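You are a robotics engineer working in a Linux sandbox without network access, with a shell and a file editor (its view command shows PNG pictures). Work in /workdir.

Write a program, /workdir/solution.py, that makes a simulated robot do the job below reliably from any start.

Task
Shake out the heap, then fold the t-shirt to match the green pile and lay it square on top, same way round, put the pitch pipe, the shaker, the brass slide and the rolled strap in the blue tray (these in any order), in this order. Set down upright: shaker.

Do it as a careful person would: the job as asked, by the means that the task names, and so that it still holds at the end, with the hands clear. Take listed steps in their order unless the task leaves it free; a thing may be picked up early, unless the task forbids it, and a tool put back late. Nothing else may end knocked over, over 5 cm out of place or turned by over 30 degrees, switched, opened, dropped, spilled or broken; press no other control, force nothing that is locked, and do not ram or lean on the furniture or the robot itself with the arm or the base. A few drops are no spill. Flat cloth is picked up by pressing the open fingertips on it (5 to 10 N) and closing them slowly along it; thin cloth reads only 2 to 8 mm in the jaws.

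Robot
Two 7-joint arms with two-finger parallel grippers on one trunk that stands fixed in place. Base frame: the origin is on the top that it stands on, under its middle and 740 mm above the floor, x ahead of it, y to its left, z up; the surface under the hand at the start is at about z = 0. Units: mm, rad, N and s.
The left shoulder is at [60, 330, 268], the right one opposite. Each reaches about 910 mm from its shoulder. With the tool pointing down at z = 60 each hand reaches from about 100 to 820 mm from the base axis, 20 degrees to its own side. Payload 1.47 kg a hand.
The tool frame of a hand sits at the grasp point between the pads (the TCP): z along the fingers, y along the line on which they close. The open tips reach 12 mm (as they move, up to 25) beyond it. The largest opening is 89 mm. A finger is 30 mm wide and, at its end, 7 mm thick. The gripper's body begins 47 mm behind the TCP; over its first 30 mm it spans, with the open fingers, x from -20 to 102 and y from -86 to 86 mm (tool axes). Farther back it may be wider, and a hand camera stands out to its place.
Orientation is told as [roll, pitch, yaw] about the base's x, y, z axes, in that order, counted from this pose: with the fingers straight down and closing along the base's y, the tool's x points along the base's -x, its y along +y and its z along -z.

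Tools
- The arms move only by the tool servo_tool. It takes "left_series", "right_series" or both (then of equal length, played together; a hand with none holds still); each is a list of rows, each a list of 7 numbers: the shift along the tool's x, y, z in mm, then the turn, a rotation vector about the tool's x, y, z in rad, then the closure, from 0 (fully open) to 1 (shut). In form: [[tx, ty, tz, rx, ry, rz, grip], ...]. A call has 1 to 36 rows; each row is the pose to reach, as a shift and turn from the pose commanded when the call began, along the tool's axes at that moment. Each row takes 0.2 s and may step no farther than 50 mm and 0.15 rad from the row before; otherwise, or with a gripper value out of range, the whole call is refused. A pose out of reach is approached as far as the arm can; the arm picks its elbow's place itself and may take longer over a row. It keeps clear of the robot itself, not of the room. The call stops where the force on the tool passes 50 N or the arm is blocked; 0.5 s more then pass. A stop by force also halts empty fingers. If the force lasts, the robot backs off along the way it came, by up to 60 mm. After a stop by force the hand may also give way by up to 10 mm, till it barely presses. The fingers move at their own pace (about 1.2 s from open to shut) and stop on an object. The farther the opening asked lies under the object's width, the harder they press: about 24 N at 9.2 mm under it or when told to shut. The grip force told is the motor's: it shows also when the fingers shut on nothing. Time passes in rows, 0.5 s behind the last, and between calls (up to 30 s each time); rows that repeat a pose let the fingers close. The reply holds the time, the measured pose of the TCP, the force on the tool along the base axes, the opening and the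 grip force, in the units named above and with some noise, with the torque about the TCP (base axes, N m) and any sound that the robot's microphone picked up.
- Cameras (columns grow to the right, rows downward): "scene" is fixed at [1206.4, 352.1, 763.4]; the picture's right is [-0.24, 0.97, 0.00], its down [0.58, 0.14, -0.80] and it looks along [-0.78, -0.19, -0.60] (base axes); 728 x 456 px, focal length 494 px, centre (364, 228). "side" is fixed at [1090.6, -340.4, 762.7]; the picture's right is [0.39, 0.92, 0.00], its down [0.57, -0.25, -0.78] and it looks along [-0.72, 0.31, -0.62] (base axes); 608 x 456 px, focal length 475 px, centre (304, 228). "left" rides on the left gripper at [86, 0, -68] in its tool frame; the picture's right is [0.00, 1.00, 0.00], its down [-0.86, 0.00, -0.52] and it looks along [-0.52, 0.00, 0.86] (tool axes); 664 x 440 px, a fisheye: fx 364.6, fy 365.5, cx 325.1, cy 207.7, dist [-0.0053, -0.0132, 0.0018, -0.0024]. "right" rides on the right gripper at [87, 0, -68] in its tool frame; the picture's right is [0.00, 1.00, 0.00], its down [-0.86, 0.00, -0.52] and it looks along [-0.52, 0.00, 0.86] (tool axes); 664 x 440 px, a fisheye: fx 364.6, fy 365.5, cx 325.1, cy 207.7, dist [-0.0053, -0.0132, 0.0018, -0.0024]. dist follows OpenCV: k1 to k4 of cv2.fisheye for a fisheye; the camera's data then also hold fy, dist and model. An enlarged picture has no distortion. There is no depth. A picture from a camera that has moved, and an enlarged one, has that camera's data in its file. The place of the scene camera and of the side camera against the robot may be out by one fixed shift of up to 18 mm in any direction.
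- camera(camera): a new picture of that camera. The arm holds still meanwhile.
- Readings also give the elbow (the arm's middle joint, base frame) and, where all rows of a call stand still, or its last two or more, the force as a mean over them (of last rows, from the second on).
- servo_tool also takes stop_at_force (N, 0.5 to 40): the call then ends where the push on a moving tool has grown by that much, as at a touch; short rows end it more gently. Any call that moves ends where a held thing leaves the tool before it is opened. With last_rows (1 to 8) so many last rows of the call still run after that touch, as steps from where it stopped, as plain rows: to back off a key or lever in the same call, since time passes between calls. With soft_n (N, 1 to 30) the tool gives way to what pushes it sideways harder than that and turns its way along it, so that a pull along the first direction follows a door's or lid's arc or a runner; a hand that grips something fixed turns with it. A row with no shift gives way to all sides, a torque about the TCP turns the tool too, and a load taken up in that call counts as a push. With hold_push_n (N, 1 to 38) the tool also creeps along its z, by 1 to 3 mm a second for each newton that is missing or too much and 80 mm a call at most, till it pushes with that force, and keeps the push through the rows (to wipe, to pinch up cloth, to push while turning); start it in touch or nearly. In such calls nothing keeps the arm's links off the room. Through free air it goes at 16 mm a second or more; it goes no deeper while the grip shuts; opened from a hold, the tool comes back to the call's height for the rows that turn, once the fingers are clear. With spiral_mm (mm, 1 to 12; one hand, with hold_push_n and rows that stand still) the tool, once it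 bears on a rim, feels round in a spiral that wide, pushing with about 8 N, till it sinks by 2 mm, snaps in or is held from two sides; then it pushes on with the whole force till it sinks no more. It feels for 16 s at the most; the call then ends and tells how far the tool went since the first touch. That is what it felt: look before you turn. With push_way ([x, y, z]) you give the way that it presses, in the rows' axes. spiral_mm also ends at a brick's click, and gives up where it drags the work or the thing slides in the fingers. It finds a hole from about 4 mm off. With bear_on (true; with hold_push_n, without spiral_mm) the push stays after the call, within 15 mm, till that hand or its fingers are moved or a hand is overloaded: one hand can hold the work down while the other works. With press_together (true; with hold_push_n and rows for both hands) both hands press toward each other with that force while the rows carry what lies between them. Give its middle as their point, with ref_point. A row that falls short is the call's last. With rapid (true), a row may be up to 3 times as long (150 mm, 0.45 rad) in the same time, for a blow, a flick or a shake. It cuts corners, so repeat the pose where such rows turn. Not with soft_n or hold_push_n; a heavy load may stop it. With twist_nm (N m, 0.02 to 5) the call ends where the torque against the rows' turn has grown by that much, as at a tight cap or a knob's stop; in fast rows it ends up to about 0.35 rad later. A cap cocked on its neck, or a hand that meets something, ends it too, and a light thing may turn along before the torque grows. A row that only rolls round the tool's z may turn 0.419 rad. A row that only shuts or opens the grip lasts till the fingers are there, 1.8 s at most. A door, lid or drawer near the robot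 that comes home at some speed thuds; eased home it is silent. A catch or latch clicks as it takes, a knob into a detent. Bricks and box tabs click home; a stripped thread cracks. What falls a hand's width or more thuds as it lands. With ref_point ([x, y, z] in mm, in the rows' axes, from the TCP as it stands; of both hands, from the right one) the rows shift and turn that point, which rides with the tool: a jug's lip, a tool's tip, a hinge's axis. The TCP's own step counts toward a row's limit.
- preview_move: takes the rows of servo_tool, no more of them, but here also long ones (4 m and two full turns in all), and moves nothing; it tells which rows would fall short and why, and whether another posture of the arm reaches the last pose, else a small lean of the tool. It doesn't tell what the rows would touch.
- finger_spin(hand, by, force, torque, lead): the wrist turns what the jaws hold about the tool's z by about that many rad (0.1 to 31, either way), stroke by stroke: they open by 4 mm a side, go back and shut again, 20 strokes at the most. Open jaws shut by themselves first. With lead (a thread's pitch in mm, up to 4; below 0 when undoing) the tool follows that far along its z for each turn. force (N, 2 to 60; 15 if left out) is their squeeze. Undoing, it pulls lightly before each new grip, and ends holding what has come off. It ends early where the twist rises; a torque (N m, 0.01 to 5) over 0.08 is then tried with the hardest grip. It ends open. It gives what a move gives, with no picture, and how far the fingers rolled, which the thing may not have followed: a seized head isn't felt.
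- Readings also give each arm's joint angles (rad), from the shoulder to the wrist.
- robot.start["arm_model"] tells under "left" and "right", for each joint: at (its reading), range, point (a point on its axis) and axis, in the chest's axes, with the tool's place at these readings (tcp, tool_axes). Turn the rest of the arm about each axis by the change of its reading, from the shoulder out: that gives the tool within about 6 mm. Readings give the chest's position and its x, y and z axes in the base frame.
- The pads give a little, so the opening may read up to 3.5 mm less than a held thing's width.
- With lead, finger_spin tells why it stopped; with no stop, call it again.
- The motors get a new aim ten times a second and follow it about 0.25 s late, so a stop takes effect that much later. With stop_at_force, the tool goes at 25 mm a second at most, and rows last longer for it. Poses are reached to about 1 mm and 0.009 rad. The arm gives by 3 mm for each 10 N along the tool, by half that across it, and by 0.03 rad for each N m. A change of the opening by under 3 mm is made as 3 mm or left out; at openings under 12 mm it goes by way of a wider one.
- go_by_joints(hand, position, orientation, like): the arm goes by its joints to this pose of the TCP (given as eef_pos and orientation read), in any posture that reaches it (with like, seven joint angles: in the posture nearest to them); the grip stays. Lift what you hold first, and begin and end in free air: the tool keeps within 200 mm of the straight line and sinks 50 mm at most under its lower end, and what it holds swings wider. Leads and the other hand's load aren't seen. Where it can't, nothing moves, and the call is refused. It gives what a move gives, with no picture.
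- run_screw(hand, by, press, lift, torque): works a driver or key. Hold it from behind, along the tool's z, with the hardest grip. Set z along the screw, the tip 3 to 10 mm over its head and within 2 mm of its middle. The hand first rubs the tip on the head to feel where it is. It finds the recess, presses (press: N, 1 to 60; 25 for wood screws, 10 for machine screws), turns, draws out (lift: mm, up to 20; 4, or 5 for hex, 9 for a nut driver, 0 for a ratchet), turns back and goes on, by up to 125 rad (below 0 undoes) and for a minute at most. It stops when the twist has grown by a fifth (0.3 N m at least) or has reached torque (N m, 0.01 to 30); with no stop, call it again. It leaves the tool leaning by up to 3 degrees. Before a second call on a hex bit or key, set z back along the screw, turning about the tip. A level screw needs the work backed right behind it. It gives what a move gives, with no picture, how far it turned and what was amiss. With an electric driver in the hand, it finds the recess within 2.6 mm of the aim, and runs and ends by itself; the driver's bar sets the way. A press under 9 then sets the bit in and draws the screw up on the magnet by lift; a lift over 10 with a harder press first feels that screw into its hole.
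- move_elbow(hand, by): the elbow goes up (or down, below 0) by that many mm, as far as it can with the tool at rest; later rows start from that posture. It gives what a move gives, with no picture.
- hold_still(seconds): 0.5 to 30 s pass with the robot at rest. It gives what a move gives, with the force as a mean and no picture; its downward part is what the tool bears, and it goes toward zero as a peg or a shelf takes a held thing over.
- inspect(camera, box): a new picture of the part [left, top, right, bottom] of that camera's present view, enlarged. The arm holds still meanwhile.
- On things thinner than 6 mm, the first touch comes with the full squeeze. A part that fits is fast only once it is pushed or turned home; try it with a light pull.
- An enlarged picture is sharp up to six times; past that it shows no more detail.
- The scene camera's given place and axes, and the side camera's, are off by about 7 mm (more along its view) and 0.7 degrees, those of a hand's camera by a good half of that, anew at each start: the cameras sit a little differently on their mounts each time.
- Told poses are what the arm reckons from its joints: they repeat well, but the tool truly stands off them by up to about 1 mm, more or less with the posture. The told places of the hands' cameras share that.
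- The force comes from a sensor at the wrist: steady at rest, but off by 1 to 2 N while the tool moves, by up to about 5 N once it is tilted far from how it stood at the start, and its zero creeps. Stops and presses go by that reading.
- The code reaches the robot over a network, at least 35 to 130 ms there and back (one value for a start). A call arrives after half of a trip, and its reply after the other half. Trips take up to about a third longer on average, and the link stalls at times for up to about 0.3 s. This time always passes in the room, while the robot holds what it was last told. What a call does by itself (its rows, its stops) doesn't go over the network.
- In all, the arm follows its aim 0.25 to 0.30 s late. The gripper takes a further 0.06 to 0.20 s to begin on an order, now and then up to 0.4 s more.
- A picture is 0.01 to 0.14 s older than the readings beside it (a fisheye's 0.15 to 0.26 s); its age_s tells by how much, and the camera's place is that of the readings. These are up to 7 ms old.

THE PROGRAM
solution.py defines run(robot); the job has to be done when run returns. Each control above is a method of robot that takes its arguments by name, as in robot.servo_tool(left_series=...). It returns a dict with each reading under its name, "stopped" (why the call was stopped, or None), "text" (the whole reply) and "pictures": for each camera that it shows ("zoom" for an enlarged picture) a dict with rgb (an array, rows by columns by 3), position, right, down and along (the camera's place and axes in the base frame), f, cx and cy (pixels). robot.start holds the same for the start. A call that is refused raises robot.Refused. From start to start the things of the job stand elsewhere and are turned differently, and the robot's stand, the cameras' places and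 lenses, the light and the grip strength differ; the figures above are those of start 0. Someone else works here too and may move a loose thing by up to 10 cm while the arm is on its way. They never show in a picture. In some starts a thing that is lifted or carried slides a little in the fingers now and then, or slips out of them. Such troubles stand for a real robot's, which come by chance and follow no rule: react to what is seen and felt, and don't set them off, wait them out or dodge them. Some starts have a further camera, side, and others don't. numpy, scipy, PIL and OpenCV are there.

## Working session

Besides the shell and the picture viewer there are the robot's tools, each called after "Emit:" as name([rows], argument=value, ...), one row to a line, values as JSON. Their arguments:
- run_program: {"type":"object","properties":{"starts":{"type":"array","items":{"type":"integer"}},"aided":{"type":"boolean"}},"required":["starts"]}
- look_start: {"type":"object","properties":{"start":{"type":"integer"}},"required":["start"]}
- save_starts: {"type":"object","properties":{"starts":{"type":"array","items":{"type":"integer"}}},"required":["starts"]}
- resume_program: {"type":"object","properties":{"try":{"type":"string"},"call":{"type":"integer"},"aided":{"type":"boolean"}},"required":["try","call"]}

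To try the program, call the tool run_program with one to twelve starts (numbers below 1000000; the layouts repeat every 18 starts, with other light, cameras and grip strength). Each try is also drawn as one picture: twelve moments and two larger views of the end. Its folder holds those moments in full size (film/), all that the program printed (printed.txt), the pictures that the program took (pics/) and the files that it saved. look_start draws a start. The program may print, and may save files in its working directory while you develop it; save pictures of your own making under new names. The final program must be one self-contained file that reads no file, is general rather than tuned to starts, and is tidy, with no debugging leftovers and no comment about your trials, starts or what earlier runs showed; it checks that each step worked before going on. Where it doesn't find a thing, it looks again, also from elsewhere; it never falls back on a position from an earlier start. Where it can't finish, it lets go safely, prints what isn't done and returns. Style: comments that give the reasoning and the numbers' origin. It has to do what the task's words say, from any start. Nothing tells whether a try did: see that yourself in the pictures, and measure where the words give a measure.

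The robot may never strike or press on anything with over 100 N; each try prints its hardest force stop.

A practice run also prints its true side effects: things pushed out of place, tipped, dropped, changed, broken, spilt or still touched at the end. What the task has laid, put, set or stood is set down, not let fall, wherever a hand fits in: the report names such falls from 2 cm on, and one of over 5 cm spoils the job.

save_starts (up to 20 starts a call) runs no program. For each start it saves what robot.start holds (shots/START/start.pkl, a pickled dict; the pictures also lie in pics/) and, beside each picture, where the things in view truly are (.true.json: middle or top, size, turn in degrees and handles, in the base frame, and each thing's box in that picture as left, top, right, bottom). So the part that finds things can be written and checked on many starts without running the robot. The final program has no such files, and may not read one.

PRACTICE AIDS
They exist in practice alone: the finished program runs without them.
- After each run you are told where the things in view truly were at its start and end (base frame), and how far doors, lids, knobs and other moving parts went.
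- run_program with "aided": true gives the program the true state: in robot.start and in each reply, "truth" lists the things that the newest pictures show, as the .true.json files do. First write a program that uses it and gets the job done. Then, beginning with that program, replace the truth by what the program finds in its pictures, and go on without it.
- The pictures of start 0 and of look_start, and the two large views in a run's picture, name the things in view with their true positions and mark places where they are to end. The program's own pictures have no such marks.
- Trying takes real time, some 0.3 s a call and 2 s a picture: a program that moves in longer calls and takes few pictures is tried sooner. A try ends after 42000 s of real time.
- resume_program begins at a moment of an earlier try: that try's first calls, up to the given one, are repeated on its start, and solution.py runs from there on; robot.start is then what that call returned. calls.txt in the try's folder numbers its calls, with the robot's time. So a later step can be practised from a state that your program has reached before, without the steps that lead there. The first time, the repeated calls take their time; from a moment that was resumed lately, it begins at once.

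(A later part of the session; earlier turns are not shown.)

```bash
cd /workdir && sed -n 1,420p solution.py
```

```text
"""Shake out a t-shirt, fold it onto its pile, and put four small things in the tray.

The shirt is shaken by its sleeves, cast flat and face down by its hem, folded in at the sides,
doubled so that the chest comes up, and laid on the pile with both hands. Each step begins with a
new look and is begun anew if it fails.

All places come from the hand cameras. Their pictures are redrawn as plans seen from straight
above, so that outlines can be measured in the base frame. Sizes of the things are as these plans
show them; sizes of the robot are from its description. Units: mm, rad, N.
"""
from collections import namedtuple
from itertools import islice, permutations, product

import cv2
import numpy as np
from scipy.optimize import least_squares
from scipy.spatial.transform import Rotation

HANDS = ("left", "right")
SIDE = {"left": 1, "right": -1}
AHEAD = np.array([1.0, 0.0])
# From the robot's description and its arm model.
SHOULDER = {"left": np.array([60.0, 330.0]), "right": np.array([60.0, -330.0])}
SHOULDER_Z = 268.0
WRIST_BACK, WRIST_ASIDE = 247.0, 76.0  # the wrist's place behind and beside the TCP
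ARM_SPAN = 622.0                       # shoulder to wrist, just short of a stretched elbow
ARM_FOLDED = 205.0                     # the wrist's least distance from the arm's upright axis
TIP_REACH = 922.0                      # shoulder to fingertips, with the arm stretched out level
FULL_OPENING = 89.0
FINGER_HALF_WIDTH = 15.0
TIPS_APART = 102.0                     # middle to middle, with the jaws fully open
TOOL_DOWN = np.diag([-1.0, 1.0, -1.0])
MOUNT_SPREAD = np.array([0.007, 0.007, 4, 4])  # how far a hand camera may be off, in rad and mm


class Trouble(Exception):
    """A step did not work."""


# ---------------------------------------------------------------- plane geometry

Box = namedtuple("Box", "centre axis length width")


def unit(v):
    return np.asarray(v, float) / (np.linalg.norm(v) + 1e-9)


def perp(v):
    return np.array([-v[1], v[0]])


def heading(v):
    return np.arctan2(v[1], v[0])


def way_of(angle):
    return np.array([np.cos(angle), np.sin(angle)])


def wrap(angle):
    return (angle + np.pi) % (2 * np.pi) - np.pi


def distance(a, b):
    return np.linalg.norm(np.subtract(a, b), axis=-1)


def turned(v, angle):
    return np.cos(angle) * np.asarray(v) + np.sin(angle) * perp(v)


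def hull(points):
    return cv2.convexHull(np.float32(points))[:, 0]


def area(outline):
    return cv2.contourArea(np.float32(outline))


def resample(outline):
    """Points 2 mm apart, running anticlockwise: the inside lies to their left."""
    if cv2.contourArea(np.float32(outline), True) < 0:
        outline = outline[::-1]
    p = np.vstack([outline, outline[:1]])
    run = np.r_[0, np.cumsum(distance(p[1:], p[:-1]))]
    at = np.arange(0, run[-1], 2.0)
    return np.c_[np.interp(at, run, p[:, 0]), np.interp(at, run, p[:, 1])]


def box_along(outline, axis):
    u, v = outline @ axis, outline @ perp(axis)
    centre = (u.max() + u.min()) / 2 * axis + (v.max() + v.min()) / 2 * perp(axis)
    return Box(centre, axis, np.ptp(u), np.ptp(v))


def box_of(outline, near=AHEAD):
    """The smallest rectangle round an outline, with its axis as near to `near` as may be."""
    angle = np.radians(cv2.minAreaRect(np.float32(outline))[2])
    return box_along(outline, max((way_of(angle + k * np.pi / 2) for k in range(4)), key=lambda a: a @ near))


def box_fill(outline):
    box = box_of(outline)
    return area(outline) / (box.length * box.width)


def box_corners(box, margin=0.0):
    u, v = (box.length / 2 + margin) * box.axis, (box.width / 2 + margin) * perp(box.axis)
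    return box.centre + np.array([u + v, v - u, -u - v, u - v])


def to_box(box, xy):
    return (np.asarray(xy) - box.centre) @ np.array([box.axis, perp(box.axis)]).T


def from_box(box, u, v):
    return box.centre + u * box.axis + v * perp(box.axis)


def outside_box(box, xy):
    """How far points lie outside a box; below zero inside it."""
    return (np.abs(to_box(box, xy)) - [box.length / 2, box.width / 2]).max(-1)


# ---------------------------------------------------------------- pictures

def square(size):
    return np.ones((size, size), np.uint8)


def project(pic, points):
    """Pixels of points of the base frame in a hand camera's fisheye picture."""
    d = np.asarray(points, float) - pic["position"]
    x, y, z = d @ pic["right"], d @ pic["down"], d @ pic["along"]
    r = np.hypot(x, y) + 1e-9
    t = np.arctan2(r, z)
    scale = t * np.polyval([*pic["dist"][::-1], 1], t * t) / r
    return np.stack([pic["cx"] + pic["f"] * x * scale, pic["cy"] + pic["fy"] * y * scale], -1)


class Plan:
    """A picture redrawn from straight above, true for what lies on the level z.

    Rows run along x and columns along y; `span` is (x from, x to, y from, y to).
    """

    def __init__(self, pic, z, span=(60, 800, -850, 850), mm=2.0):
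        self.eye, self.z, self.mm = np.asarray(pic["position"], float), z, mm
        self.origin = np.array([span[0], span[2]], float)
        x, y = np.meshgrid(np.arange(span[0], span[1], mm), np.arange(span[2], span[3], mm), indexing="ij")
        u, v = np.moveaxis(project(pic, np.dstack([x, y, np.full(x.shape, z)])).astype(np.float32), -1, 0)
        rows, columns = pic["rgb"].shape[:2]
        self.seen = (u > 1) & (u < columns - 2) & (v > 1) & (v < rows - 2)
        self.rgb = cv2.remap(cv2.GaussianBlur(np.float32(pic["rgb"]), (0, 0), 0.7), u, v, cv2.INTER_LINEAR)
        r, g, b = np.moveaxis(self.rgb, -1, 0)
        # Wood, fingers and print all hold more red than green, the tray more blue.
        self.green = self.seen & (g > 1.05 * r + 2) & (g > 1.2 * b + 2)

    def on_level(self, points):
        """Where points in space show in this plan."""
        d = np.asarray(points, float) - self.eye
        return self.eye[:2] + d[..., :2] * (self.z - self.eye[2]) / d[..., 2:]

    def fill(self, polygon):
        cells = np.round((polygon - self.origin)[:, ::-1] / self.mm).astype(np.int32)
        return cv2.fillPoly(np.zeros(self.seen.shape, np.uint8), [cells], 1) > 0

    def shows_whole(self, outline):
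        """Whether the outline keeps clear of the picture's edge."""
        inner = cv2.erode(np.uint8(self.seen), square(5), borderValue=0)
        return bool(inner[self.fill(outline)].all())

    def outlines(self, mask, least):
        """Outlines of the mask's patches of over `least` mm2, the largest first."""
        mask = cv2.morphologyEx(cv2.morphologyEx(np.uint8(mask), cv2.MORPH_OPEN, square(3)), cv2.MORPH_CLOSE, square(3))
        found = [c[:, 0, ::-1] * self.mm + self.origin
                 for c in cv2.findContours(mask, cv2.RETR_EXTERNAL, cv2.CHAIN_APPROX_NONE)[0]]
        return sorted((resample(c) for c in found if area(c) > least), key=area, reverse=True)


def remounted(pic, error):
    """The picture with its camera turned about its own right and down, and shifted along its three axes."""
    axes = camera_axes(pic)
    right, down, along = (axes @ Rotation.from_rotvec([*error[:2], 0]).as_matrix()).T
    return {**pic, "position": pic["position"] + axes @ error[2:], "right": right, "down": down, "along": along}


def camera_axes(pic):
    return np.column_stack([pic["right"], pic["down"], pic["along"]])


def depth_error(pictures, tips):
    """How much farther forward a camera sits than told, from how wide apart the open fingers look.

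    `tips` is the point midway between the fingertips at the time of the last picture.
    """
    # The fingers are all that stays dark in every picture.
    brightest = np.max([pic["rgb"][..., 1] for pic in pictures], 0)
    dark = cv2.morphologyEx(np.uint8(brightest < 0.45 * np.median(brightest)), cv2.MORPH_OPEN, square(7))
    (rows, columns), pic = np.nonzero(dark), pictures[-1]
    u, v = (columns - pic["cx"]) / pic["f"], (rows - pic["cy"]) / pic["fy"]
    spread = 0.0
    for side in (1, -1):
        # The fingers rise from the picture's lower edge, about 0.45 rad to each side.
        finger = (np.abs(side * u - 0.45) < 0.2) & (v > 0)
        if not finger.any():
            return 0.0
        tip = finger & (v < v[finger].min() + 0.02)
        angle = np.hypot(u[tip], v[tip])
        spread += np.mean(side * u[tip] * np.tan(angle) / angle)
    error = (tips - pic["position"]) @ pic["along"] - TIPS_APART / spread
    return error if abs(error) < 25 else 0.0


def mount_error(pairs, forward):
    """The error of a camera's mount, from pairs of pictures taken at one spot but facing opposite ways.

    The error shifts the two plans of a pair against each other: a turn by more from higher up,
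    a shift by the same from any height. A shift along the view doesn't show; it is given as `forward`.
    """
    level, sights = 20.0, []
    for pair in pairs:
        x, y, _ = pair[0]["position"]
        plans = [Plan(pic, level, (x - 220, x + 220, y - 220, y + 220), mm=1.0) for pic in pair]
        shared = plans[0].seen & plans[1].seen
        first, second = (np.uint8(np.clip(110 * p.rgb[..., 1] / np.median(p.rgb[..., 1][shared]), 0, 255)) for p in plans)
        spots = cv2.goodFeaturesToTrack(first, 120, 0.02, 8, mask=cv2.erode(np.uint8(shared), square(41)), blockSize=7)
        if spots is None:
            continue
        there = cv2.calcOpticalFlowPyrLK(first, second, spots, None, winSize=(31, 31))[0]
        back = cv2.calcOpticalFlowPyrLK(second, first, there, None, winSize=(31, 31))[0]
        sure = distance(back, spots)[:, 0] < 0.7
        for pic, cells in zip(pair, (spots, there)):
            points = np.c_[cells[sure, 0, ::-1] + plans[0].origin, np.full(sure.sum(), level)]
            sights.append((pic, (points - pic["position"]) @ camera_axes(pic)))

    def misfit(error):
        places = []
        for pic, rays in sights:
            pic = remounted(pic, np.r_[error, forward])
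            rays = rays @ camera_axes(pic).T
            places.append(pic["position"][:2] + rays[:, :2] * (level - pic["position"][2]) / rays[:, 2:])
        # The last term keeps near zero what the pictures leave open.
        return np.concatenate([(a - b).ravel() for a, b in zip(places[::2], places[1::2])] + [error / MOUNT_SPREAD])

    error = least_squares(misfit, np.zeros(4), loss="soft_l1", x_scale=MOUNT_SPREAD).x
    return np.r_[error, forward]


# ---------------------------------------------------------------- arms
# A pose is [x, y, z, lean x, lean y, yaw, closure]. The tool is turned by the yaw about the
# vertical and then tilted so that the fingers point the way of the lean, by the lean's length.

def other(hand):
    return "left" if hand == "right" else "right"


def hand_at(xy):
    return "left" if xy[1] > 0 else "right"


def closure(opening):
    return 1 - opening / FULL_OPENING


def tip_depth(opening):
    """How far the tips reach past the TCP: they swing on an arc, from 25 mm to 12 when open."""
    return 25 - 13 * (max(opening - 25, 0) / 64) ** 2


def tool_axes(pose):
    tilt = Rotation.from_rotvec([pose[4], -pose[3], 0])
    return (tilt * Rotation.from_rotvec([0, 0, pose[5]])).as_matrix() @ TOOL_DOWN


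def lean_and_yaw(orientation):
    axes = Rotation.from_euler("xyz", orientation).as_matrix() @ TOOL_DOWN
    lean = unit(axes[:2, 2]) * np.arccos(np.clip(-axes[2, 2], -1, 1))
    upright = Rotation.from_rotvec([-lean[1], lean[0], 0]).as_matrix() @ axes @ TOOL_DOWN
    return np.r_[lean, heading(upright[:2, 0])]


def yaw_for(hand, xy, camera_way):
    """The yaw that puts the camera on that side of the tool, the fingers closing across it.

    The last joint turns 350 degrees, centred on the camera pointing away from the shoulder.
    """
    middle = heading(np.asarray(xy[:2]) - SHOULDER[hand]) - np.pi
    return middle + wrap(heading(-np.asarray(camera_way)) - middle)


def lean_to_reach(hand, point, way=None, lean=(0, 0), span=ARM_SPAN, folded=ARM_FOLDED):
    """`lean`, changed as little as may be along `way` so that the arm is neither stretched nor cramped."""
    way = unit(np.asarray(point[:2]) - SHOULDER[hand]) if way is None else way
    changes = np.array(sorted(np.arange(-65, 66) * 0.02, key=abs))
    leans = np.asarray(lean) + changes[:, None] * way
    tilt = np.linalg.norm(leans, axis=1, keepdims=True) + 1e-9
    fingers = np.hstack([leans / tilt * np.sin(tilt), -np.cos(tilt)])
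    wrist = np.asarray(point[:3]) - WRIST_BACK * fingers - np.r_[SHOULDER[hand], SHOULDER_Z]
    along = (wrist * fingers).sum(1)
    reach = np.hypot(along, distance(wrist, along[:, None] * fingers) - WRIST_ASIDE)
    strain = np.maximum(np.maximum(reach - span, folded - np.hypot(wrist[:, 0], wrist[:, 1])), 0)
    return leans[np.argmin(strain)]


def make_pose(hand, point, camera_way, opening=0.0, lean=None):
    lean = lean_to_reach(hand, point) if lean is None else lean
    return np.r_[point, lean, yaw_for(hand, point, camera_way), closure(opening)]


def moved(pose, by=(0, 0), up=0.0, opening=None):
    pose = pose + np.r_[by, up, 0, 0, 0, 0]
    if opening is not None:
        pose[6] = closure(opening)
    return pose


def reaching(hand, pose):
    """The pose with what further lean the arm needs to get there."""
    return np.r_[pose[:3], lean_to_reach(hand, pose, lean=pose[3:5]), pose[5:]]


def aside(hand):
    """Where an idle hand waits, out of the other's way and view."""
    return make_pose(hand, [330, SIDE[hand] * 580, 380], AHEAD, FULL_OPENING)


def in_turn(*stations):
    """From poses of the hands at each station to each hand's list of poses."""
    return {hand: [station[hand] for station in stations] for hand in stations[0]}


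class Arms:
    """Moves the hands through poses of the base frame."""

    def __init__(self, robot):
        self.robot, self.reply = robot, robot.start
        self.aim = {}     # each hand's commanded pose
        self.grasps = []  # the grasps of small things tried so far
        self.mount = {hand: np.zeros(5) for hand in HANDS}
        for hand in HANDS:
            # A reading gives the yaw within a turn only; the vertical joints tell which turn.
            q = self.reply[hand + "_joint angles"]
            yaw = -SIDE[hand] * (q[0] + q[2] - q[4] - q[6]) - np.pi
            self.aim[hand] = np.r_[np.zeros(5), yaw, closure(self.opening(hand))]
            self.read_pose(hand)
        # The posture in which the arms first stand aside is the one they go back to when tangled.
        self.posture = {}
        self.travel({})
        self.posture = {hand: self.reply[hand + "_joint angles"] for hand in HANDS}

    def opening(self, hand):
        return self.reply[hand + "_width"]

    def holds(self, hand):
        """Whether the jaws are shut on something; shut on nothing, they read zero."""
        return self.aim[hand][6] > 0.95 and self.opening(hand) > 0.5

    def upward_force(self, hand):
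        return self.reply[hand + "_force"][2]

    def read_pose(self, hand):
        aim = self.aim[hand]
        aim[:3] = self.reply[hand + "_eef_pos"]
        aim[3:6] += wrap(lean_and_yaw(self.reply[hand + "_orientation"]) - aim[3:6])

    def paths(self, goals, step=45.0, turn=0.14):
        """Straight runs through each hand's goals, cut into rows that keep the hands in step.

        A plain row may go 50 mm and 0.15 rad, a rapid one three times as far.
        """
        paths = {hand: [self.aim[hand]] for hand in goals}
        for station in zip(*(np.atleast_2d(poses) for poses in goals.values())):
            changes = [goal - path[-1] for goal, path in zip(station, paths.values())]
            rows = max(max(np.linalg.norm(d[:3]) / step, (np.hypot(d[3], d[4]) + abs(d[5])) / turn, 1) for d in changes)
            shares = np.linspace(0, 1, int(np.ceil(rows)) + 1)[1:, None]
            for change, path in zip(changes, paths.values()):
                path.extend(path[-1] + shares * change)
        return {hand: path[1:] for hand, path in paths.items()}

    def series(self, paths):
        arguments = {}
        for hand, path in paths.items():
            start, back = self.aim[hand], tool_axes(self.aim[hand]).T
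            arguments[hand + "_series"] = [
                np.r_[back @ (pose[:3] - start[:3]), Rotation.from_matrix(back @ tool_axes(pose)).as_rotvec(),
                      np.clip(pose[6], 0, 1)].tolist() for pose in path]
        return arguments

    def play(self, paths, **options):
        """Runs the rows, at most 36 to a call; returns why they were stopped, or None."""
        for first in range(0, len(next(iter(paths.values()))), 36):
            part = {hand: path[first:first + 36] for hand, path in paths.items()}
            try:
                self.reply = self.robot.servo_tool(**self.series(part), **options)
            except self.robot.Refused as refusal:
                raise Trouble(f"a move was refused: {refusal}") from refusal
            for hand, path in part.items():
                self.aim[hand] = path[-1].copy()
                # Pressing makes the arm give by a few mm; more than that means it fell short.
                if self.reply["stopped"] or distance(self.reply[hand + "_eef_pos"], path[-1][:3]) > 9:
                    self.read_pose(hand)
            if self.reply["stopped"]:
                return self.reply["stopped"]
        return None

    def go(self, goals, step=45.0, turn=0.14, slack=40, **options):
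        stopped = self.play(self.paths(goals, step, turn), **options)
        if stopped:
            raise Trouble("a move was stopped: " + str(stopped))
        if any(distance(self.aim[hand][:3], np.atleast_2d(poses)[-1, :3]) > slack for hand, poses in goals.items()):
            raise Trouble("a move fell short")

    def hurry(self, goals, slack=40):
        self.go(goals, step=110, turn=0.35, slack=slack, rapid=True)

    def feel(self, goals, step, force):
        """Goes toward the goals till the tool meets that force; tells whether it did."""
        return bool(self.play(self.paths(goals, step), stop_at_force=force))
```

```bash
cd /workdir && sed -n 420,800p solution.py
```

```text
        return bool(self.play(self.paths(goals, step), stop_at_force=force))

    def grip(self, hands, opening):
        self.go({hand: moved(self.aim[hand], opening=opening) for hand in hands})

    def can_reach(self, goals):
        paths = self.paths(goals, step=150, turn=0.6)
        try:
            return "every row is in reach" in self.robot.preview_move(**self.series(paths))["text"]
        except self.robot.Refused:
            return False

    def travel(self, goals, clear=170):
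        """Up over the table and on through the goals; an idle hand stands aside.

        The tallest thing, the heap, is 120 mm high, and the fingertips hang 25 mm under the TCP.
        """
        def route(hand):
            risen = reaching(hand, moved(self.aim[hand], up=max(clear - self.aim[hand][2], 0)))
            return [risen, *goals.get(hand, [aside(hand)] * max(map(len, goals.values()), default=1))]

        try:
            self.hurry({hand: route(hand) for hand in HANDS}, slack=12)
        except Trouble:
            self.untangle()
            self.hurry({hand: route(hand) for hand in HANDS})

    def untangle(self):
        """Takes the arms aside by their joints; one may have to wait till the other has gone."""
        waiting = list(self.posture)
        for hand in waiting * 2:
            if hand not in waiting:
                continue
            pose = aside(hand)
            orientation = Rotation.from_matrix(tool_axes(pose) @ TOOL_DOWN).as_euler("xyz")
            try:
                self.reply = self.robot.go_by_joints(hand=hand, position=pose[:3].tolist(), orientation=orientation.tolist(),
                                                     like=list(self.posture[hand]))
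            except self.robot.Refused:
                continue
            self.aim[hand][:6] = pose[:6]
            self.read_pose(hand)
            waiting.remove(hand)

    def picture(self, hand):
        return remounted(self.robot.camera(camera=hand)["pictures"][hand], self.mount[hand])

    def calibrate(self, spots):
        """Finds how each camera sits on its mount, over a spot where there is something to see."""
        pictures = {hand: [] for hand in spots}
        for height, side in ((600, 1), (300, 1), (300, -1), (600, -1)):
            self.travel({hand: [view_pose(hand, xy, height, side * perp(unit(xy - SHOULDER[hand])))] * 2
                         for hand, xy in spots.items()})
            for hand in spots:
                pictures[hand].append(self.picture(hand))
        for hand, (high, low, low_turned, high_turned) in pictures.items():
            tips = self.aim[hand][:3] + tool_axes(self.aim[hand]) @ [FINGER_HALF_WIDTH, 0, tip_depth(FULL_OPENING)]
            self.mount[hand] = mount_error([(high, high_turned), (low, low_turned)], depth_error(pictures[hand], tips))

    def look(self, xy, height, hand=None):
        """A picture from that height over the place, or from as near to it as the arm gets."""
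        hand = hand or hand_at(xy)
        # The pose is given twice, as rapid rows cut corners and the picture lags the readings.
        self.travel({hand: [view_pose(hand, xy, height)] * 2})
        return self.picture(hand)


def view_pose(hand, xy, height, way=AHEAD):
    """The camera is tilted 0.54 rad toward the fingers; a lean of 0.37 has it look nearly straight
    down, from 56 mm beside the TCP and 94 mm above it."""
    point, lean = np.r_[xy - 56 * way, height - 94.0], 0.37 * way
    for _ in range(50):
        # This high up, the arm is never cramped.
        needed = lean_to_reach(hand, point, lean=lean, folded=0)
        if distance(needed, lean) < 0.25:
            break
        point[:2] += 10 * unit(SHOULDER[hand] - point[:2])
    return make_pose(hand, point, way, FULL_OPENING, needed)


# ---------------------------------------------------------------- seeing the shirt

# `pile` is the rectangle of the pile's top, its axis toward the collar, and `top` its height.
# `lane` is the y of the free strip of table in which the shirt is spread, and `far` the x
# up to which the table is known to reach.
Bench = namedtuple("Bench", "pile top lane far")
SMALLEST_SHIRT = 12000  # mm2; a third of a folded one
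HEAPED = 60000          # mm2; a heap covers less than this, a spread shirt 140000


def print_area(plan, outline):
    inside = cv2.erode(np.uint8(plan.fill(outline)), square(9)) > 0
    return (inside & ~plan.green).sum() * plan.mm ** 2


def pile_box(outline):
    """The rectangle round a folded shirt, its axis toward the notch of the collar."""
    def notch(box):
        u, v = to_box(box, outline).T
        return box.length / 2 - u[np.abs(v) < 20].max()

    axis = box_of(outline).axis
    return max((box_along(outline, turned(axis, k * np.pi / 2)) for k in range(4)), key=notch)


def outline_near(arms, name, xy, level):
    """The outline of the green thing that lies about there, on that level."""
    for height in (450, 620):
        plan = Plan(arms.look(xy + [20, 0], height), level, mm=1.0)
        for outline in plan.outlines(plan.green, SMALLEST_SHIRT):
            if distance(outline.mean(0), xy) < 120 and plan.shows_whole(outline):
                return outline
    raise Trouble("the " + name + " was not found again")


def see_shirt(arms, bench, about=None, height=635):
    """The outline of the shirt, in the lane unless told otherwise, and the area of its print that shows."""
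    # From 635 mm up, the camera sees 265 mm ahead.
    about = (bench.far - 255, bench.lane) if about is None else about
    for shift in ((0, 0), (60, 0), (0, 150), (0, -150)):
        plan = Plan(arms.look(np.add(about, shift), height), 4)
        # The pile is as green as the shirt, which may touch it.
        block = [np.r_[corner, z] for corner in box_corners(bench.pile, 9) for z in (4, bench.top + 2)]
        outlines = plan.outlines(plan.green & ~plan.fill(hull(plan.on_level(block))), SMALLEST_SHIRT)
        if outlines:
            # Seen from far aside, the folds of a heap would seem to lie where they don't.
            about = (about[0], outlines[0][:, 1].mean())
            if plan.shows_whole(outlines[0]) and abs(about[1] - plan.eye[1]) < 220:
                return outlines[0], print_area(plan, outlines[0])
        height = 635
    raise Trouble("the shirt was not found")


def corners(outline):
    """Where the outline turns by over 0.7 rad, judged over 18 mm to each side."""
    before, after = outline - np.roll(outline, 9, 0), np.roll(outline, -9, 0) - outline
    turn = wrap(heading(after.T) - heading(before.T))
    sharpest = np.max([np.roll(turn, k) for k in range(-7, 8)], 0)
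    return np.flatnonzero((turn >= sharpest) & (turn > 0.7))


def along_outline(outline, i, mm):
    return outline[(i + np.asarray(mm, int) // 2) % len(outline)]


def spot_in_corner(outline, i):
    """A place for both fingertips in the middle of a corner, and the way in which the corner opens."""
    way = unit(sum(unit(along_outline(outline, i, mm) - outline[i]) for mm in (20, -20)))
    return outline[i] + 18 * way, way


def spot_by_corner(outline, i):
    """A place beside a corner, just within the longer straight edge from it, and that edge's way."""
    def straight(sense):
        for length in range(16, len(outline), 2):
            edge = along_outline(outline, i, sense * np.arange(0, length + 1, 2)) - outline[i]
            if np.abs(edge @ perp(unit(edge[-1]))).max() > 5:
                return length
        return 0

    sense = max((1, -1), key=straight)
    way = unit(along_outline(outline, i, 40 * sense) - along_outline(outline, i, 4 * sense))
    return outline[i] + 20 * way + 9 * sense * perp(way), way


def far_tips(outline):
    """The corners for the left and the right hand: the tips of the sleeves, as far as one can tell.

    Where the shoulders lie open, the tips are 490 mm apart with a nearly straight edge between
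    them. In a heap, the corners that lie farthest apart are the best guess.
    """
    def worth(pair):
        i, j = pair
        chord = distance(outline[i], outline[j])
        edge = 2 * min(abs(i - j), len(outline) - abs(i - j))
        return chord + 0.3 * (outline[i, 1] - outline[j, 1]) + 300 * (chord > 440 and edge < 1.2 * chord)

    pairs = list(permutations(corners(outline), 2))
    if not pairs:
        raise Trouble("the shirt shows no corners")
    return max(pairs, key=worth)


def hem_corners(outline):
    """The left and the right end of the hem if it lies open at the far side, else None."""
    i, j = (np.argmax(outline @ [1, 0.6 * side]) for side in (1, -1))
    across = unit(outline[i] - outline[j])
    edge = np.roll(outline, -j, 0)[:(i - j) % len(outline) + 1]
    straight = np.abs((edge - outline[j]) @ perp(across)).max() < 25
    # The body is 305 mm wide, and its sides leave the hem at right angles.
    upright = all(abs((along_outline(outline, k, mm) - outline[k]) @ across) < 30 for k, mm in ((i, 80), (j, -80)))
    wide = 275 < distance(outline[i], outline[j]) < 340
    return (outline[i], outline[j]) if straight and upright and wide and area(outline) > HEAPED else None


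def between_sides(box, outline, first, last):
    """The box, laid midway between the outline's sides as they run from `first` to `last` along its axis."""
    u, v = to_box(box, outline).T
    sides = [(first < u) & (u < last) & (side * v > 40) for side in (1, -1)]
    if min(map(np.count_nonzero, sides)) < 20:
        raise Trouble("the shirt has lost its shape")
    left, right = (np.polyfit(u[on], v[on], 1) for on in sides)
    slope, middle = (left + right) / 2
    return Box(from_box(box, 0, middle), turned(box.axis, slope), box.length, left[1] - right[1])


def body_box(outline, left, right):
    """The rectangle of a spread shirt without its sleeves, its axis from the collar to the hem."""
    hem = Box((left + right) / 2, -perp(unit(left - right)), 0, 0)
    # The sides give a truer middle line than the corners, which the fingers have disturbed.
    return to_ends(between_sides(hem, outline, -200, -25), outline)


def near_edge(box, outline, aside):
    """How far along the box's axis the cloth begins, so far to either side of its middle."""
    u, v = to_box(box, outline).T
    return max(u[np.abs(v - aside * side) < 6].min(initial=0) for side in (1, -1))


def to_ends(body, outline):
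    """The body's rectangle, drawn out from the tips of the collar to the hem."""
    u, v = to_box(body, outline).T
    # The collar's tips lie within 80 mm of the middle line.
    middle = u[np.abs(v) < 80]
    neck, hem = middle.min(), np.median(middle[middle > middle.max() - 40])
    return body._replace(centre=from_box(body, (neck + hem) / 2, 0), length=hem - neck)


# ---------------------------------------------------------------- handling cloth

def tip_pose(hand, point, camera_way, opening, lean):
    """The pose that has the lowest edge of the fingertips at the point's height."""
    pose = make_pose(hand, point, camera_way, opening, lean)
    axes = tool_axes(pose)
    pose[:3] += [0, 0, FINGER_HALF_WIDTH * abs(axes[2, 0])] - tip_depth(opening) * axes[:, 2]
    return pose


def pinch_pose(hand, xy, camera_way, least_tilt=0.0):
    """Both fingertips on flat cloth. The hand tilts in the fingers' own plane, so they press alike."""
    lean = lean_to_reach(hand, [*xy, 25], camera_way, span=ARM_SPAN + 8)
    if np.linalg.norm(lean) < least_tilt:
        lean = least_tilt * camera_way
    return tip_pose(hand, [*xy, 0.3], camera_way, 26, lean)


def approach(hand, pose):
    """Poses 150 and 100 mm over a pinch."""
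    return [reaching(hand, moved(pose, up=150)), moved(pose, up=100)]


def pinch(arms, poses, inward, push=5.5):
    """Presses the open tips on the cloth and shuts them; a hand that misses tries nearer to `inward`.

    Cloth is gathered under 5 to 10 N; the tips reach deeper as they shut, which adds to `push`.
    """
    arms.travel({hand: approach(hand, pose) for hand, pose in poses.items()}, clear=150)
    unloaded = {hand: arms.upward_force(hand) for hand in poses}
    # Two layers read about 2 mm. Less than that makes a weak hold, which will do at the last try only.
    for least in (1.6, 1.6, 1.0):
        arms.go({hand: [moved(pose, up=30), moved(pose, up=9), pose] for hand, pose in poses.items()})
        for _ in range(3):
            excess = {hand: arms.upward_force(hand) - unloaded[hand] - push for hand in poses}
            # Arm and cloth give by 0.4 mm for each newton.
            nearer = {hand: moved(arms.aim[hand], up=np.clip(0.4 * more, -2, 9))
                      for hand, more in excess.items() if not -0.45 * push < more < push}
            if not nearer:
                break
            arms.go(nearer)
        arms.grip(poses, 0)
        poses = {hand: moved(pose, by=8 * unit(inward - pose[:2])) for hand, pose in poses.items() if arms.opening(hand) < least}
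        if not poses:
            return
    raise Trouble("the cloth could not be pinched")


def carry(arms, goals):
    """Moves hands that hold cloth, and checks that they still do."""
    arms.go({hand: [moved(pose, opening=0) for pose in poses] for hand, poses in goals.items()})
    if not all(map(arms.holds, goals)):
        raise Trouble("the cloth slipped out of the fingers")


def release(arms, sweeps):
    """Opens, and sweeps low before rising, which draws the fingers out of cloth that hooks round them."""
    def path(hand, sweep):
        opened = moved(arms.aim[hand], opening=max(38, arms.opening(hand) + 12))
        return [opened, moved(opened, sweep, 10), reaching(hand, moved(opened, sweep, 70))]

    arms.go({hand: path(hand, sweep) for hand, sweep in sweeps.items()})


def let_go(arms, bench):
    """Lowers whatever is held, opens the hands and takes them aside, into the posture they began in."""
    held = list(filter(arms.holds, HANDS))
    if len(held) == 2 and arms.aim["left"][2] > 330:
        arms.play(arms.paths(side_by_side(450, bench.lane, 140, 120)))
    if held:
        arms.feel({hand: moved(arms.aim[hand], up=min(35 - arms.aim[hand][2], -1)) for hand in held}, step=5, force=4)
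        release(arms, {hand: (0, 0) for hand in held})
    arms.travel({})
    arms.untangle()


def retried(step, arms, bench, *arguments):
    """Runs a step that begins with a look of its own; after trouble, the hands let go and it begins anew."""
    for tries_left in (2, 1, 0):
        try:
            return step(arms, bench, *arguments)
        except Trouble as trouble:
            let_go(arms, bench)
            if not tries_left:
                raise
            print("Trying again:", trouble)


# ---------------------------------------------------------------- shaking out

def side_by_side(x, y, half_gap, z):
    """Both hands, shut, to either side of y. Their cameras point inward, clear of the cloth below."""
    points = {hand: [x, y + SIDE[hand] * half_gap, z] for hand in HANDS}
    return {hand: make_pose(hand, point, [0, -SIDE[hand]], 0, lean_to_reach(hand, point, span=600))
            for hand, point in points.items()}


def shake(arms, x, y, half_gap, low, high):
    arms.play(in_turn(*(side_by_side(x, y, half_gap, z) for z in (low, high, low, high, high))), rapid=True)


def drag_within_reach(arms, outline, i, hand):
    """If `hand` can't pinch that corner, the other one drags it nearer; tells whether it did."""
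    def tilt(xy):
        return np.linalg.norm(lean_to_reach(hand, [*xy, 20], span=ARM_SPAN + 8))

    spot, way = spot_in_corner(outline, i)
    # Tilted by over 0.8 rad, the fingers no longer gather the cloth.
    if tilt(spot) < 0.79:
        return False
    way_to_go = next((mm for mm in range(0, 300, 5) if tilt(spot + [0, SIDE[hand] * mm]) < 0.55), 300)
    shift = np.array([-10, SIDE[hand] * (way_to_go + 8)])
    helper = other(hand)
    pinch(arms, {helper: pinch_pose(helper, spot, way, 0.4)}, outline.mean(0), push=4.5)
    carry(arms, {helper: [moved(arms.aim[helper], 15 * unit(shift), 8), moved(arms.aim[helper], shift, 5)]})
    release(arms, {helper: (0, 0)})
    return True


def shake_by_sleeves(arms, bench, outline, heaped):
    """Lifts the shirt by two far tips, pulls it taut, shakes it and lays it down toward the robot."""
    tips = dict(zip(HANDS, far_tips(outline)))
    for hand, i in tips.items():
        if drag_within_reach(arms, outline, i, hand):
            return
    poses = {}
    for hand, i in tips.items():
        spot, way = spot_by_corner(outline, i) if heaped and hand == hand_at(outline.mean(0)) else spot_in_corner(outline, i)
        # A hand that reaches far has to tilt away from its shoulder; beside a heap, a tilt keeps the camera off it.
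        if np.linalg.norm(lean_to_reach(hand, [*spot, 20], span=ARM_SPAN + 8)) > 0.3:
            way = unit(spot - SHOULDER[hand])
        poses[hand] = pinch_pose(hand, spot, way, 0.35 * (heaped and hand != hand_at(outline.mean(0))))
    pinch(arms, poses, outline.mean(0), push=5)
    # Held at 430 mm, the shirt hangs clear of the table and of the pile; both arms reach that near the middle.
    y = np.clip(bench.lane, -120, 170)
    toward = np.sign(bench.lane - outline[:, 1].mean())
    lifted = {hand: moved(arms.aim[hand], (-25, 30 * (SIDE[hand] + toward)), 130) for hand in HANDS}
    carry(arms, in_turn(lifted, side_by_side(520, y, 200, 430)))
    # Slowly and lightly: a pull of 3 N can draw a tip out of the fingers.
    arms.feel({hand: moved(arms.aim[hand], (0, 57 * SIDE[hand])) for hand in HANDS}, step=3, force=1.2)
    half_gap = (arms.aim["left"][1] - arms.aim["right"][1]) / 2 - 4
    shake(arms, 520, y, half_gap, 340, 430)
    # The lower edge lands at the far side, and the hands close in so that the sleeves stay within the lane.
    x = min(bench.far - 15, 680)
    carry(arms, in_turn(side_by_side(x, bench.lane, half_gap, 360), side_by_side(x - 255, bench.lane, half_gap - 20, 130),
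                        side_by_side(max(x - 340, 290), bench.lane, min(half_gap, 185), 48)))
    release(arms, {hand: (0, 0) for hand in HANDS})


def shake_by_hem(arms, bench, left, right):
    """Lifts the shirt by the corners of its hem, shakes it and casts it down flat, the collar near."""
    across = unit(left - right)
    spots = {"left": left - 18 * across + 11 * perp(across), "right": right + 18 * across + 11 * perp(across)}
```

```bash
cd /workdir && sed -n 800,1130p solution.py
```

```text
    spots = {"left": left - 18 * across + 11 * perp(across), "right": right + 18 * across + 11 * perp(across)}
    pinch(arms, {hand: pinch_pose(hand, spot, -SIDE[hand] * across) for hand, spot in spots.items()},
          (left + right) / 2 + 200 * perp(across))
    half_gap = distance(*spots.values()) / 2 + 2
    carry(arms, in_turn(side_by_side(left[0] - 140, bench.lane, half_gap, 220), side_by_side(300, bench.lane, half_gap, 485)))
    shake(arms, 300, bench.lane, half_gap, 420, 510)
    start, end = np.array([190, 465]), np.array([min(bench.far - 35, 670), 38])
    carry(arms, in_turn(side_by_side(start[0], bench.lane, half_gap, start[1])))
    # A brisk cast, forward a little ahead of downward, lands the shoulders first and drags the sleeves open.
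    cast = start + (end - start) * np.array([(0.24, 0.16), (0.47, 0.38), (0.69, 0.62), (0.87, 0.84), (1, 1), (1, 1)])
    arms.play(in_turn(*(side_by_side(x, bench.lane, half_gap, z) for x, z in cast)), rapid=True)
    release(arms, {hand: (10, 0) for hand in HANDS})


def spread_shirt(arms, bench, about):
    """Shakes the shirt out till it lies flat and face down; returns the rectangle of its body, or None."""
    outline, _ = see_shirt(arms, bench, about, 420)
    for _ in range(6):
        hem = hem_corners(outline)
        if hem:
            shake_by_hem(arms, bench, *hem)
        else:
            shake_by_sleeves(arms, bench, outline, heaped=area(outline) < HEAPED)
        outline, printed = see_shirt(arms, bench)
        hem = hem_corners(outline)
        # From the collar to the hem it measures 425 mm; its print, on the chest, covers 4000 mm2.
        if hem and np.ptp(outline @ perp(unit(hem[0] - hem[1]))) > 405 and printed < 1000:
            return body_box(outline, *hem)
    return None


# ---------------------------------------------------------------- folding

FOLD_ROLL = 17.0  # the length of cloth that the roll of a fold and the jaws take up


def flap_path(start, end, level, end_level):
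    """Points on a flattened half circle: the flap stays slack, so the rest is not dragged along."""
    span = distance(start, end)
    return [np.r_[(start + end) / 2 + (start - end) / 2 * np.cos(t), (0.36 * span + 8) * np.sin(t) + level + (end_level - level) * t / np.pi]
            for t in np.linspace(0, np.pi, max(5, int(span / 30)) + 1)]


def fold_flap(arms, body, start, end, end_level):
    """One hand, whichever reaches better, takes the cloth at `start` over to `end` (in the body's axes)."""
    start, end = from_box(body, *start), from_box(body, *end)

    def awkward(hand):
        reach = distance([start, end], SHOULDER[hand])
        return max(reach.max() - 640, 2 * (ARM_FOLDED - reach.min()), 0) + 0.01 * reach.max()

    hand = min(HANDS, key=awkward)
    pinch(arms, {hand: pinch_pose(hand, start, body.axis)}, body.centre)
    carry(arms, {hand: [tip_pose(hand, point, body.axis, 0, lean_to_reach(hand, point + [0, 0, 25]))
                        for point in flap_path(start, end, 0, end_level)[1:]]})
    release(arms, {hand: 22 * unit(end - start)})


def sleeve_flap(body, outline, side, width):
    """Where to take a sleeve, where to lay it and on what level, in the body's axes.

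    Taken 125 mm from the collar, it turns the shoulder in along a line parallel to the side.
    """
    u, v = to_box(body, outline).T
    i = np.argmax(side * v - 0.7 * np.abs(u + body.length / 2 - 125))
    start = np.array([u[i], v[i] - 13 * side])
    return start, (start[0], side * (width + FOLD_ROLL) - start[1]), 11 if side > 0 else 16


def hem_flap(body, outline, side, width):
    """The same for a corner of the hem, which the sleeve has already drawn in a little.

    It stops 30 mm short of the hem; any farther, and the side seam would drag the whole shirt along.
    """
    u, v = to_box(body, outline).T
    i = np.argmax(np.where(u > body.length / 2 - 120, side * v + 0.3 * u, -np.inf))
    start = to_box(body, spot_in_corner(outline, i)[0])
    # A corner that is drawn back from the hem has slack in it; one that has flipped over with the sleeve has none.
    reach = min(side * v[i] + 0.7 * (body.length / 2 - u[i]) + 5, body.width / 2)
    return start, (body.length / 2 - 30, side * (width + FOLD_ROLL - reach)), 11


def fold_sides(arms, bench, body, flap):
    """Folds in that flap on both sides, where it still stands out."""
    # Doubled and laid on the pile, the strip settles some 20 mm wider.
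    width = bench.pile.width - 18
    outline = see_shirt(arms, bench)[0]
    for side in (1, -1):
        start, end, level = flap(body, outline, side, width)
        if side * start[1] > width / 2 + 10:
            fold_flap(arms, body, start, end, level)


def check_size(name, box, length, width):
    """Beyond 45 mm, a fold has come undone or the cloth has bunched."""
    if max(abs(box.length - length), abs(box.width - width)) > 45:
        raise Trouble(f"the {name} measures {box.length:.0f} by {box.width:.0f} mm")


# Ways for one of two hands to hold a band of cloth by its side: which way the camera points
# (1 inward, -1 outward), how far the fingers tilt inward, and how far the hand is turned.
# An inward camera needs a tilt that lifts it over the other hand.
HOLDS = [(camera, tilt, turn) for camera, tilts in ((-1, (0.15, 0.3, 0.42)), (1, (0.45, 0.6, 0.78)))
         for tilt in tilts for turn in (0, 0.4, -0.4, 0.8, -0.8)]
# The point midway between the two hands' fingertips, the band's axis, half the hands' gap, and their opening.
Station = namedtuple("Station", "point axis half_gap opening")


def held_path(hand, hold, stations):
    """How awkward that hold is along the stations, and the hand's poses at them."""
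    camera, tilt, turn = hold
    poses, extra = [], []
    for point, axis, half_gap, opening in stations:
        inward = -SIDE[hand] * perp(axis)
        # Tilted fingers touch with their outer corner.
        tip = point - np.r_[(half_gap - 12 * np.sin(tilt)) * inward, 0]
        way = turned(inward, turn)
        lean = tilt * way
        for _ in range(2):
            at = tip_pose(hand, tip, way, 0, lean)
            lean = lean_to_reach(hand, at, lean=tilt * way)
            # Reaching across, the wrist has to keep off the other arm's upright as well.
            lean = lean_to_reach(hand, at, lean=lean_to_reach(other(hand), at, AHEAD, lean, np.inf, ARM_FOLDED - 10))
        poses.append(tip_pose(hand, tip, camera * way, opening, lean))
        extra.append(distance(lean, tilt * way))
    last = max(k for k, station in enumerate(stations) if not station.opening)
    camera_low = min((tool_axes(poses[k]) @ [102, 0, -47 - 24])[2] for k in (0, last)) < 15
    unwinds = np.abs(np.diff([pose[5] for pose in poses])).max() > 2
    # At the pinch, any further lean would lift one fingertip off the cloth.
    return abs(turn) + 0.3 * tilt + 6 * extra[0] + extra[last] + 100 * (camera_low or unwinds), poses


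def plan_holds(arms, stations):
    """Both hands' poses along the stations, in the least awkward holds that the arms can keep up together."""
    def reached(paths):
        return arms.can_reach({hand: approach(hand, poses[0]) + poses for hand, poses in paths.items()})

    choices = []
    for hand in HANDS:
        ranked = sorted((held_path(hand, hold, stations) for hold in HOLDS), key=lambda choice: choice[0])
        choices.append(list(islice((choice for choice in ranked if choice[0] < 100 and reached({hand: choice[1]})), 8)))
    for left, right in sorted(product(*choices), key=lambda pair: pair[0][0] + pair[1][0]):
        paths = {"left": left[1], "right": right[1]}
        if reached(paths):
            return paths
    raise Trouble("the two hands can't reach along the way")


def carry_with_both(arms, held, leaving, push, inward):
    """Pinches a band of cloth with both hands at the first station, carries it, lets go and withdraws."""
    arms.travel({})
    paths = plan_holds(arms, held + leaving)
    pinch(arms, {hand: poses[0] for hand, poses in paths.items()}, inward, push)
    carry(arms, {hand: poses[1:len(held)] for hand, poses in paths.items()})
    arms.go({hand: poses[len(held):] for hand, poses in paths.items()})


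def fold_in_half(arms, bench, body):
    """Takes the collar end over to the hem, which brings the chest up; returns the rectangle of the strip it was."""
    outline = see_shirt(arms, bench)[0]
    strip = to_ends(between_sides(body, outline, 50 - body.length / 2, body.length / 2 - 25), outline)
    check_size("strip", box_along(outline, strip.axis), body.length, bench.pile.width)
    # The shoulders slope; both fingertips have to be on the cloth.
    start = near_edge(strip, outline, 72) + 21
    # The collar has to stand out 32 mm past the hem, to hide it under the neckline and the shoulders' slope.
    overhang = 32
    # The collar ends 17 mm farther on than it lay from the fingers.
    end = overhang - start - 17
    path = flap_path(from_box(strip, start, 0), from_box(strip, end, 0), 2.5, 19)
    held = [Station(point, strip.axis, half_gap, 0) for point, half_gap in zip(path, np.linspace(64, 68, len(path)))]
    # Sweeping on before they rise, the fingers turn out the collar, which they had held doubled back.
    leaving = [Station(path[-1] + np.r_[on * strip.axis, up], strip.axis, 68, 38) for on, up in ((0, 0), (35, 10), (35, 60), (-80, 170))]
    carry_with_both(arms, [held[0]._replace(opening=30)] + held[1:], leaving, 5.5, strip.centre)
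    return strip


def raised(spot, way, length, level):
    """Points by which cloth that lies from `spot` along `way` is peeled up, till `length` of it hangs."""
    return [np.r_[spot + way * length * on, level + length * up] for on, up in ((0, 0), (0.2, 0.42), (0.55, 0.78), (1, 1))]


def drawn_in(point, axis, half_gap):
    """The point between the hands, moved as little as may be for both to reach their side of it."""
    for hand in HANDS:
        arm = point[:2] + SIDE[hand] * half_gap * perp(axis) - SHOULDER[hand]
        point = point - np.r_[max(np.linalg.norm(arm) - TIP_REACH, 0) * unit(arm), 0]
    return point


def lay_on_pile(arms, bench, strip):
    """Lets the folded shirt hang from both hands by its fold, and lays it on the pile without dragging.

    Held by the fold, no layer can slip out, and its own weight draws it smooth. Returns the pile's rectangle.
    """
    outline = outline_near(arms, "folded shirt", from_box(strip, strip.length / 4, 0), 15)
    packet = box_along(outline, strip.axis)
    check_size("packet", packet, bench.pile.length, bench.pile.width)
    packet = between_sides(packet, outline, 15 - packet.length / 2, packet.length / 2 - 45)
    # Someone may have moved the pile meanwhile.
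    pile = box_of(outline_near(arms, "pile", bench.pile.centre, bench.top - 3), bench.pile.axis)
    # The open jaws span 40 mm, all of which they gather. Let go, the fold ends 30 mm from their middle.
    hanging = max(packet.length, pile.length) - 36
    up = raised(from_box(packet, near_edge(packet, outline, 62) + 21, 0), packet.axis, hanging, 4)
    down = raised(from_box(pile, 30 - pile.length / 2, 0), pile.axis, hanging, bench.top + 10)[::-1]
    down[0] = drawn_in(down[0], pile.axis, 65)
    over_table, over_pile = (np.r_[point[:2], down[0][2] + 30] for point in (up[-1], down[0]))
    held = [Station(up[0], packet.axis, 62, 40)] + [Station(point, packet.axis, 65, 0) for point in up[1:] + [over_table]]
    # A wait over the pile lets the swing die down.
    held += [Station(point, pile.axis, 65, 0) for point in [over_pile] * 3 + down]
    leaving = [Station(point, pile.axis, 65, 50) for point in (down[-1], down[-1] + [0, 0, 30], down[-2] + [0, 0, 10], down[-3])]
    carry_with_both(arms, held, leaving + [Station(over_table, packet.axis, 120, 50)], 7, packet.centre)
    return pile


def check_on_pile(arms, bench):
    """The task allows 25 mm between the edges of the shirt and those of the pile."""
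    outline = outline_near(arms, "pile", bench.pile.centre, bench.top + 15)
    beyond = outside_box(bench.pile, outline).max()
    if beyond > 25:
        raise Trouble(f"it stands out from the pile by {beyond:.0f} mm")


def fold_shirt(arms, bench, heap):
    body = retried(spread_shirt, arms, bench, heap)
    if body is None:
        raise Trouble("the shirt would not lie flat and face down")
    for flap in (sleeve_flap, hem_flap):
        retried(fold_sides, arms, bench, body, flap)
    strip = retried(fold_in_half, arms, bench, body)
    pile = retried(lay_on_pile, arms, bench, strip)
    check_on_pile(arms, bench._replace(pile=pile))


# ---------------------------------------------------------------- the small things

# All four are upright cylinders. Sizes are as measured; `face` is the width of the coloured top
# where only the top bears the colour. `slot` is the place in the tray, along and across it: two
# rows, each with a wide and a narrow thing, set so that the fingers fit beside them.
Kind = namedtuple("Kind", "name colour diameter height face slot")
PIPE = Kind("pitch pipe", "red", 52, 17, 46, (36, 24))
SLIDE = Kind("brass slide", "yellow", 25, 50, None, (36, -42))
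STRAP = Kind("rolled strap", "purple", 46, 40, 46, (-36, 29))
SHAKER = Kind("shaker", "yellow", 36, 52, None, (-36, -37))
KINDS = (PIPE, SLIDE, STRAP, SHAKER)
TRAY_RIM, TRAY_FLOOR = 36.0, 4.0
# A thing is held by its top 18 mm. Carried 14 mm over the rim, it clears it even after sliding
# nearly out of the fingers, and yet it has no more than 50 mm to fall.
GRIP_DEPTH, HEADROOM = 18.0, 14.0
BASE_PLATE = 66.0  # radius of an arm's foot
# `lying` is the way of a fallen thing's axis, and None for one that stands; `floor` is the level it rests on.
Thing = namedtuple("Thing", "kind xy lying floor")
AROUND = np.array([way_of(a) for a in np.linspace(0, 2 * np.pi, 24, endpoint=False)])


def colour_masks(plan):
    """Colours are judged against the wood's, which takes out the light and the colour cast."""
    r, g, b = np.moveaxis(np.log(plan.rgb + 6), -1, 0)
    wood = plan.seen & (r - b > 0.35) & (r - g > 0.1) & (g > np.log(40))
    if not wood.any():
        raise Trouble("the table is not in the picture")
    reddish, bluish = r - g - np.median((r - g)[wood]), b - g - np.median((b - g)[wood])
    masks = {"red": (reddish > 0.3) & (bluish > -0.15),
             # In strong light, yellow turns pale: then it is less red than the wood, rather than less blue.
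             "yellow": (bluish + np.minimum(reddish, 0) < -0.25) & (r > g - 0.03),
             "band": reddish > 0.3,
             "dark": g < np.median(g[wood]) - 0.3,
             "purple": (bluish > 0.55) & (reddish > -0.27),
             "blue": (bluish > 0.5) & (reddish < -0.4)}
    return {colour: mask & plan.seen for colour, mask in masks.items()}


def rims(kind, xy, lying, floor):
    """Points on the edges that bound a thing's colour."""
    radius = kind.diameter / 2
    if lying is not None:
        ring = np.c_[AROUND[:, :1] * perp(lying), AROUND[:, 1] + 1] * radius
        return np.vstack([ring + np.r_[xy + end * kind.height / 2 * lying, floor] for end in (1, -1)])
    top = np.c_[xy + AROUND * (kind.face or kind.diameter) / 2, np.full(len(AROUND), floor + kind.height)]
    # In the tray, glossy sides mirror its blue.
    return top if kind.face or floor else np.vstack([top, top - [0, 0, kind.height]])


def fit_thing(plan, outline, kind, lying, floor):
    """Shifts a model till it reaches as far as the outline in all directions; gives the misfit too."""
    extent, xy = (outline @ AROUND.T).max(0), outline.mean(0)
    for _ in range(5):
        gap = extent - (plan.on_level(rims(kind, xy, lying, floor)) @ AROUND.T).max(0)
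        xy = xy + 1.8 * gap @ AROUND / len(AROUND)
    # Blur and the colour threshold widen or narrow an outline evenly, so that counts for half.
    # In doubt, the slide stands.
    return np.hypot(gap.std(), gap.mean() / 2) + 0.7 * (kind is SLIDE and lying is not None), Thing(kind, xy, lying, floor)


def models(colour, masks, patch):
    """The kinds and attitudes that a patch of that colour may show."""
    if colour != "yellow":
        return [(kind, None) for kind in KINDS if kind.colour == colour]
    # The yellow things are tall and may have fallen over. The shaker then shows over 170 mm2 of its red bands.
    if masks["band"][patch].sum() > 120:
        return [(SHAKER, lying) for lying in (None, *AROUND[:12])]
    # A slide that stands shows its dark bore.
    standing = (SHAKER, SLIDE) if masks["dark"][patch].sum() > 40 else (SHAKER,)
    return [(kind, None) for kind in standing] + [(SLIDE, lying) for lying in AROUND[:12]]


def find_things(pic, tray=None):
    """The tray, as the rectangle of its rim, and the things by kind, as far as the picture shows them."""
    y = pic["position"][1]
    plan = Plan(pic, TRAY_RIM, (40, 720, y - 380, y + 380), mm=1.0)
    masks = colour_masks(plan)
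    for rim in map(hull, plan.outlines(masks["blue"], 12000)):
        if box_fill(rim) > 0.93 and plan.shows_whole(rim):
            tray = box_of(rim)
            break
    fits = []
    for colour in ("red", "yellow", "purple"):
        # Closing bridges the pipe's letters, the shaker's bands and streaks of glare.
        mask = cv2.morphologyEx(np.uint8(masks[colour]), cv2.MORPH_CLOSE, square(9))
        for outline in plan.outlines(mask, 200)[:8]:
            floor = TRAY_FLOOR * (tray is not None and outside_box(tray, outline.mean(0)) < 0)
            fits.append(min((fit_thing(plan, outline, *model, floor) for model in models(colour, masks, plan.fill(hull(outline)))),
                            key=lambda fit: fit[0]))
    things = {thing.kind: thing for misfit, thing in sorted(fits, key=lambda fit: -fit[0]) if misfit < 2.9}
    return tray, things


def survey_things(arms, hand, about):
    """Looks from one place after another till the tray and all four things have been seen."""
    tray, things = None, {}
    # Shiny tops glare when seen from straight above, so the later views are from well aside.
    for shift, height in (((0, 0), 450), ((-60, 170), 450), ((-60, -190), 450), ((-90, 0), 400), ((40, 0), 620)):
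```

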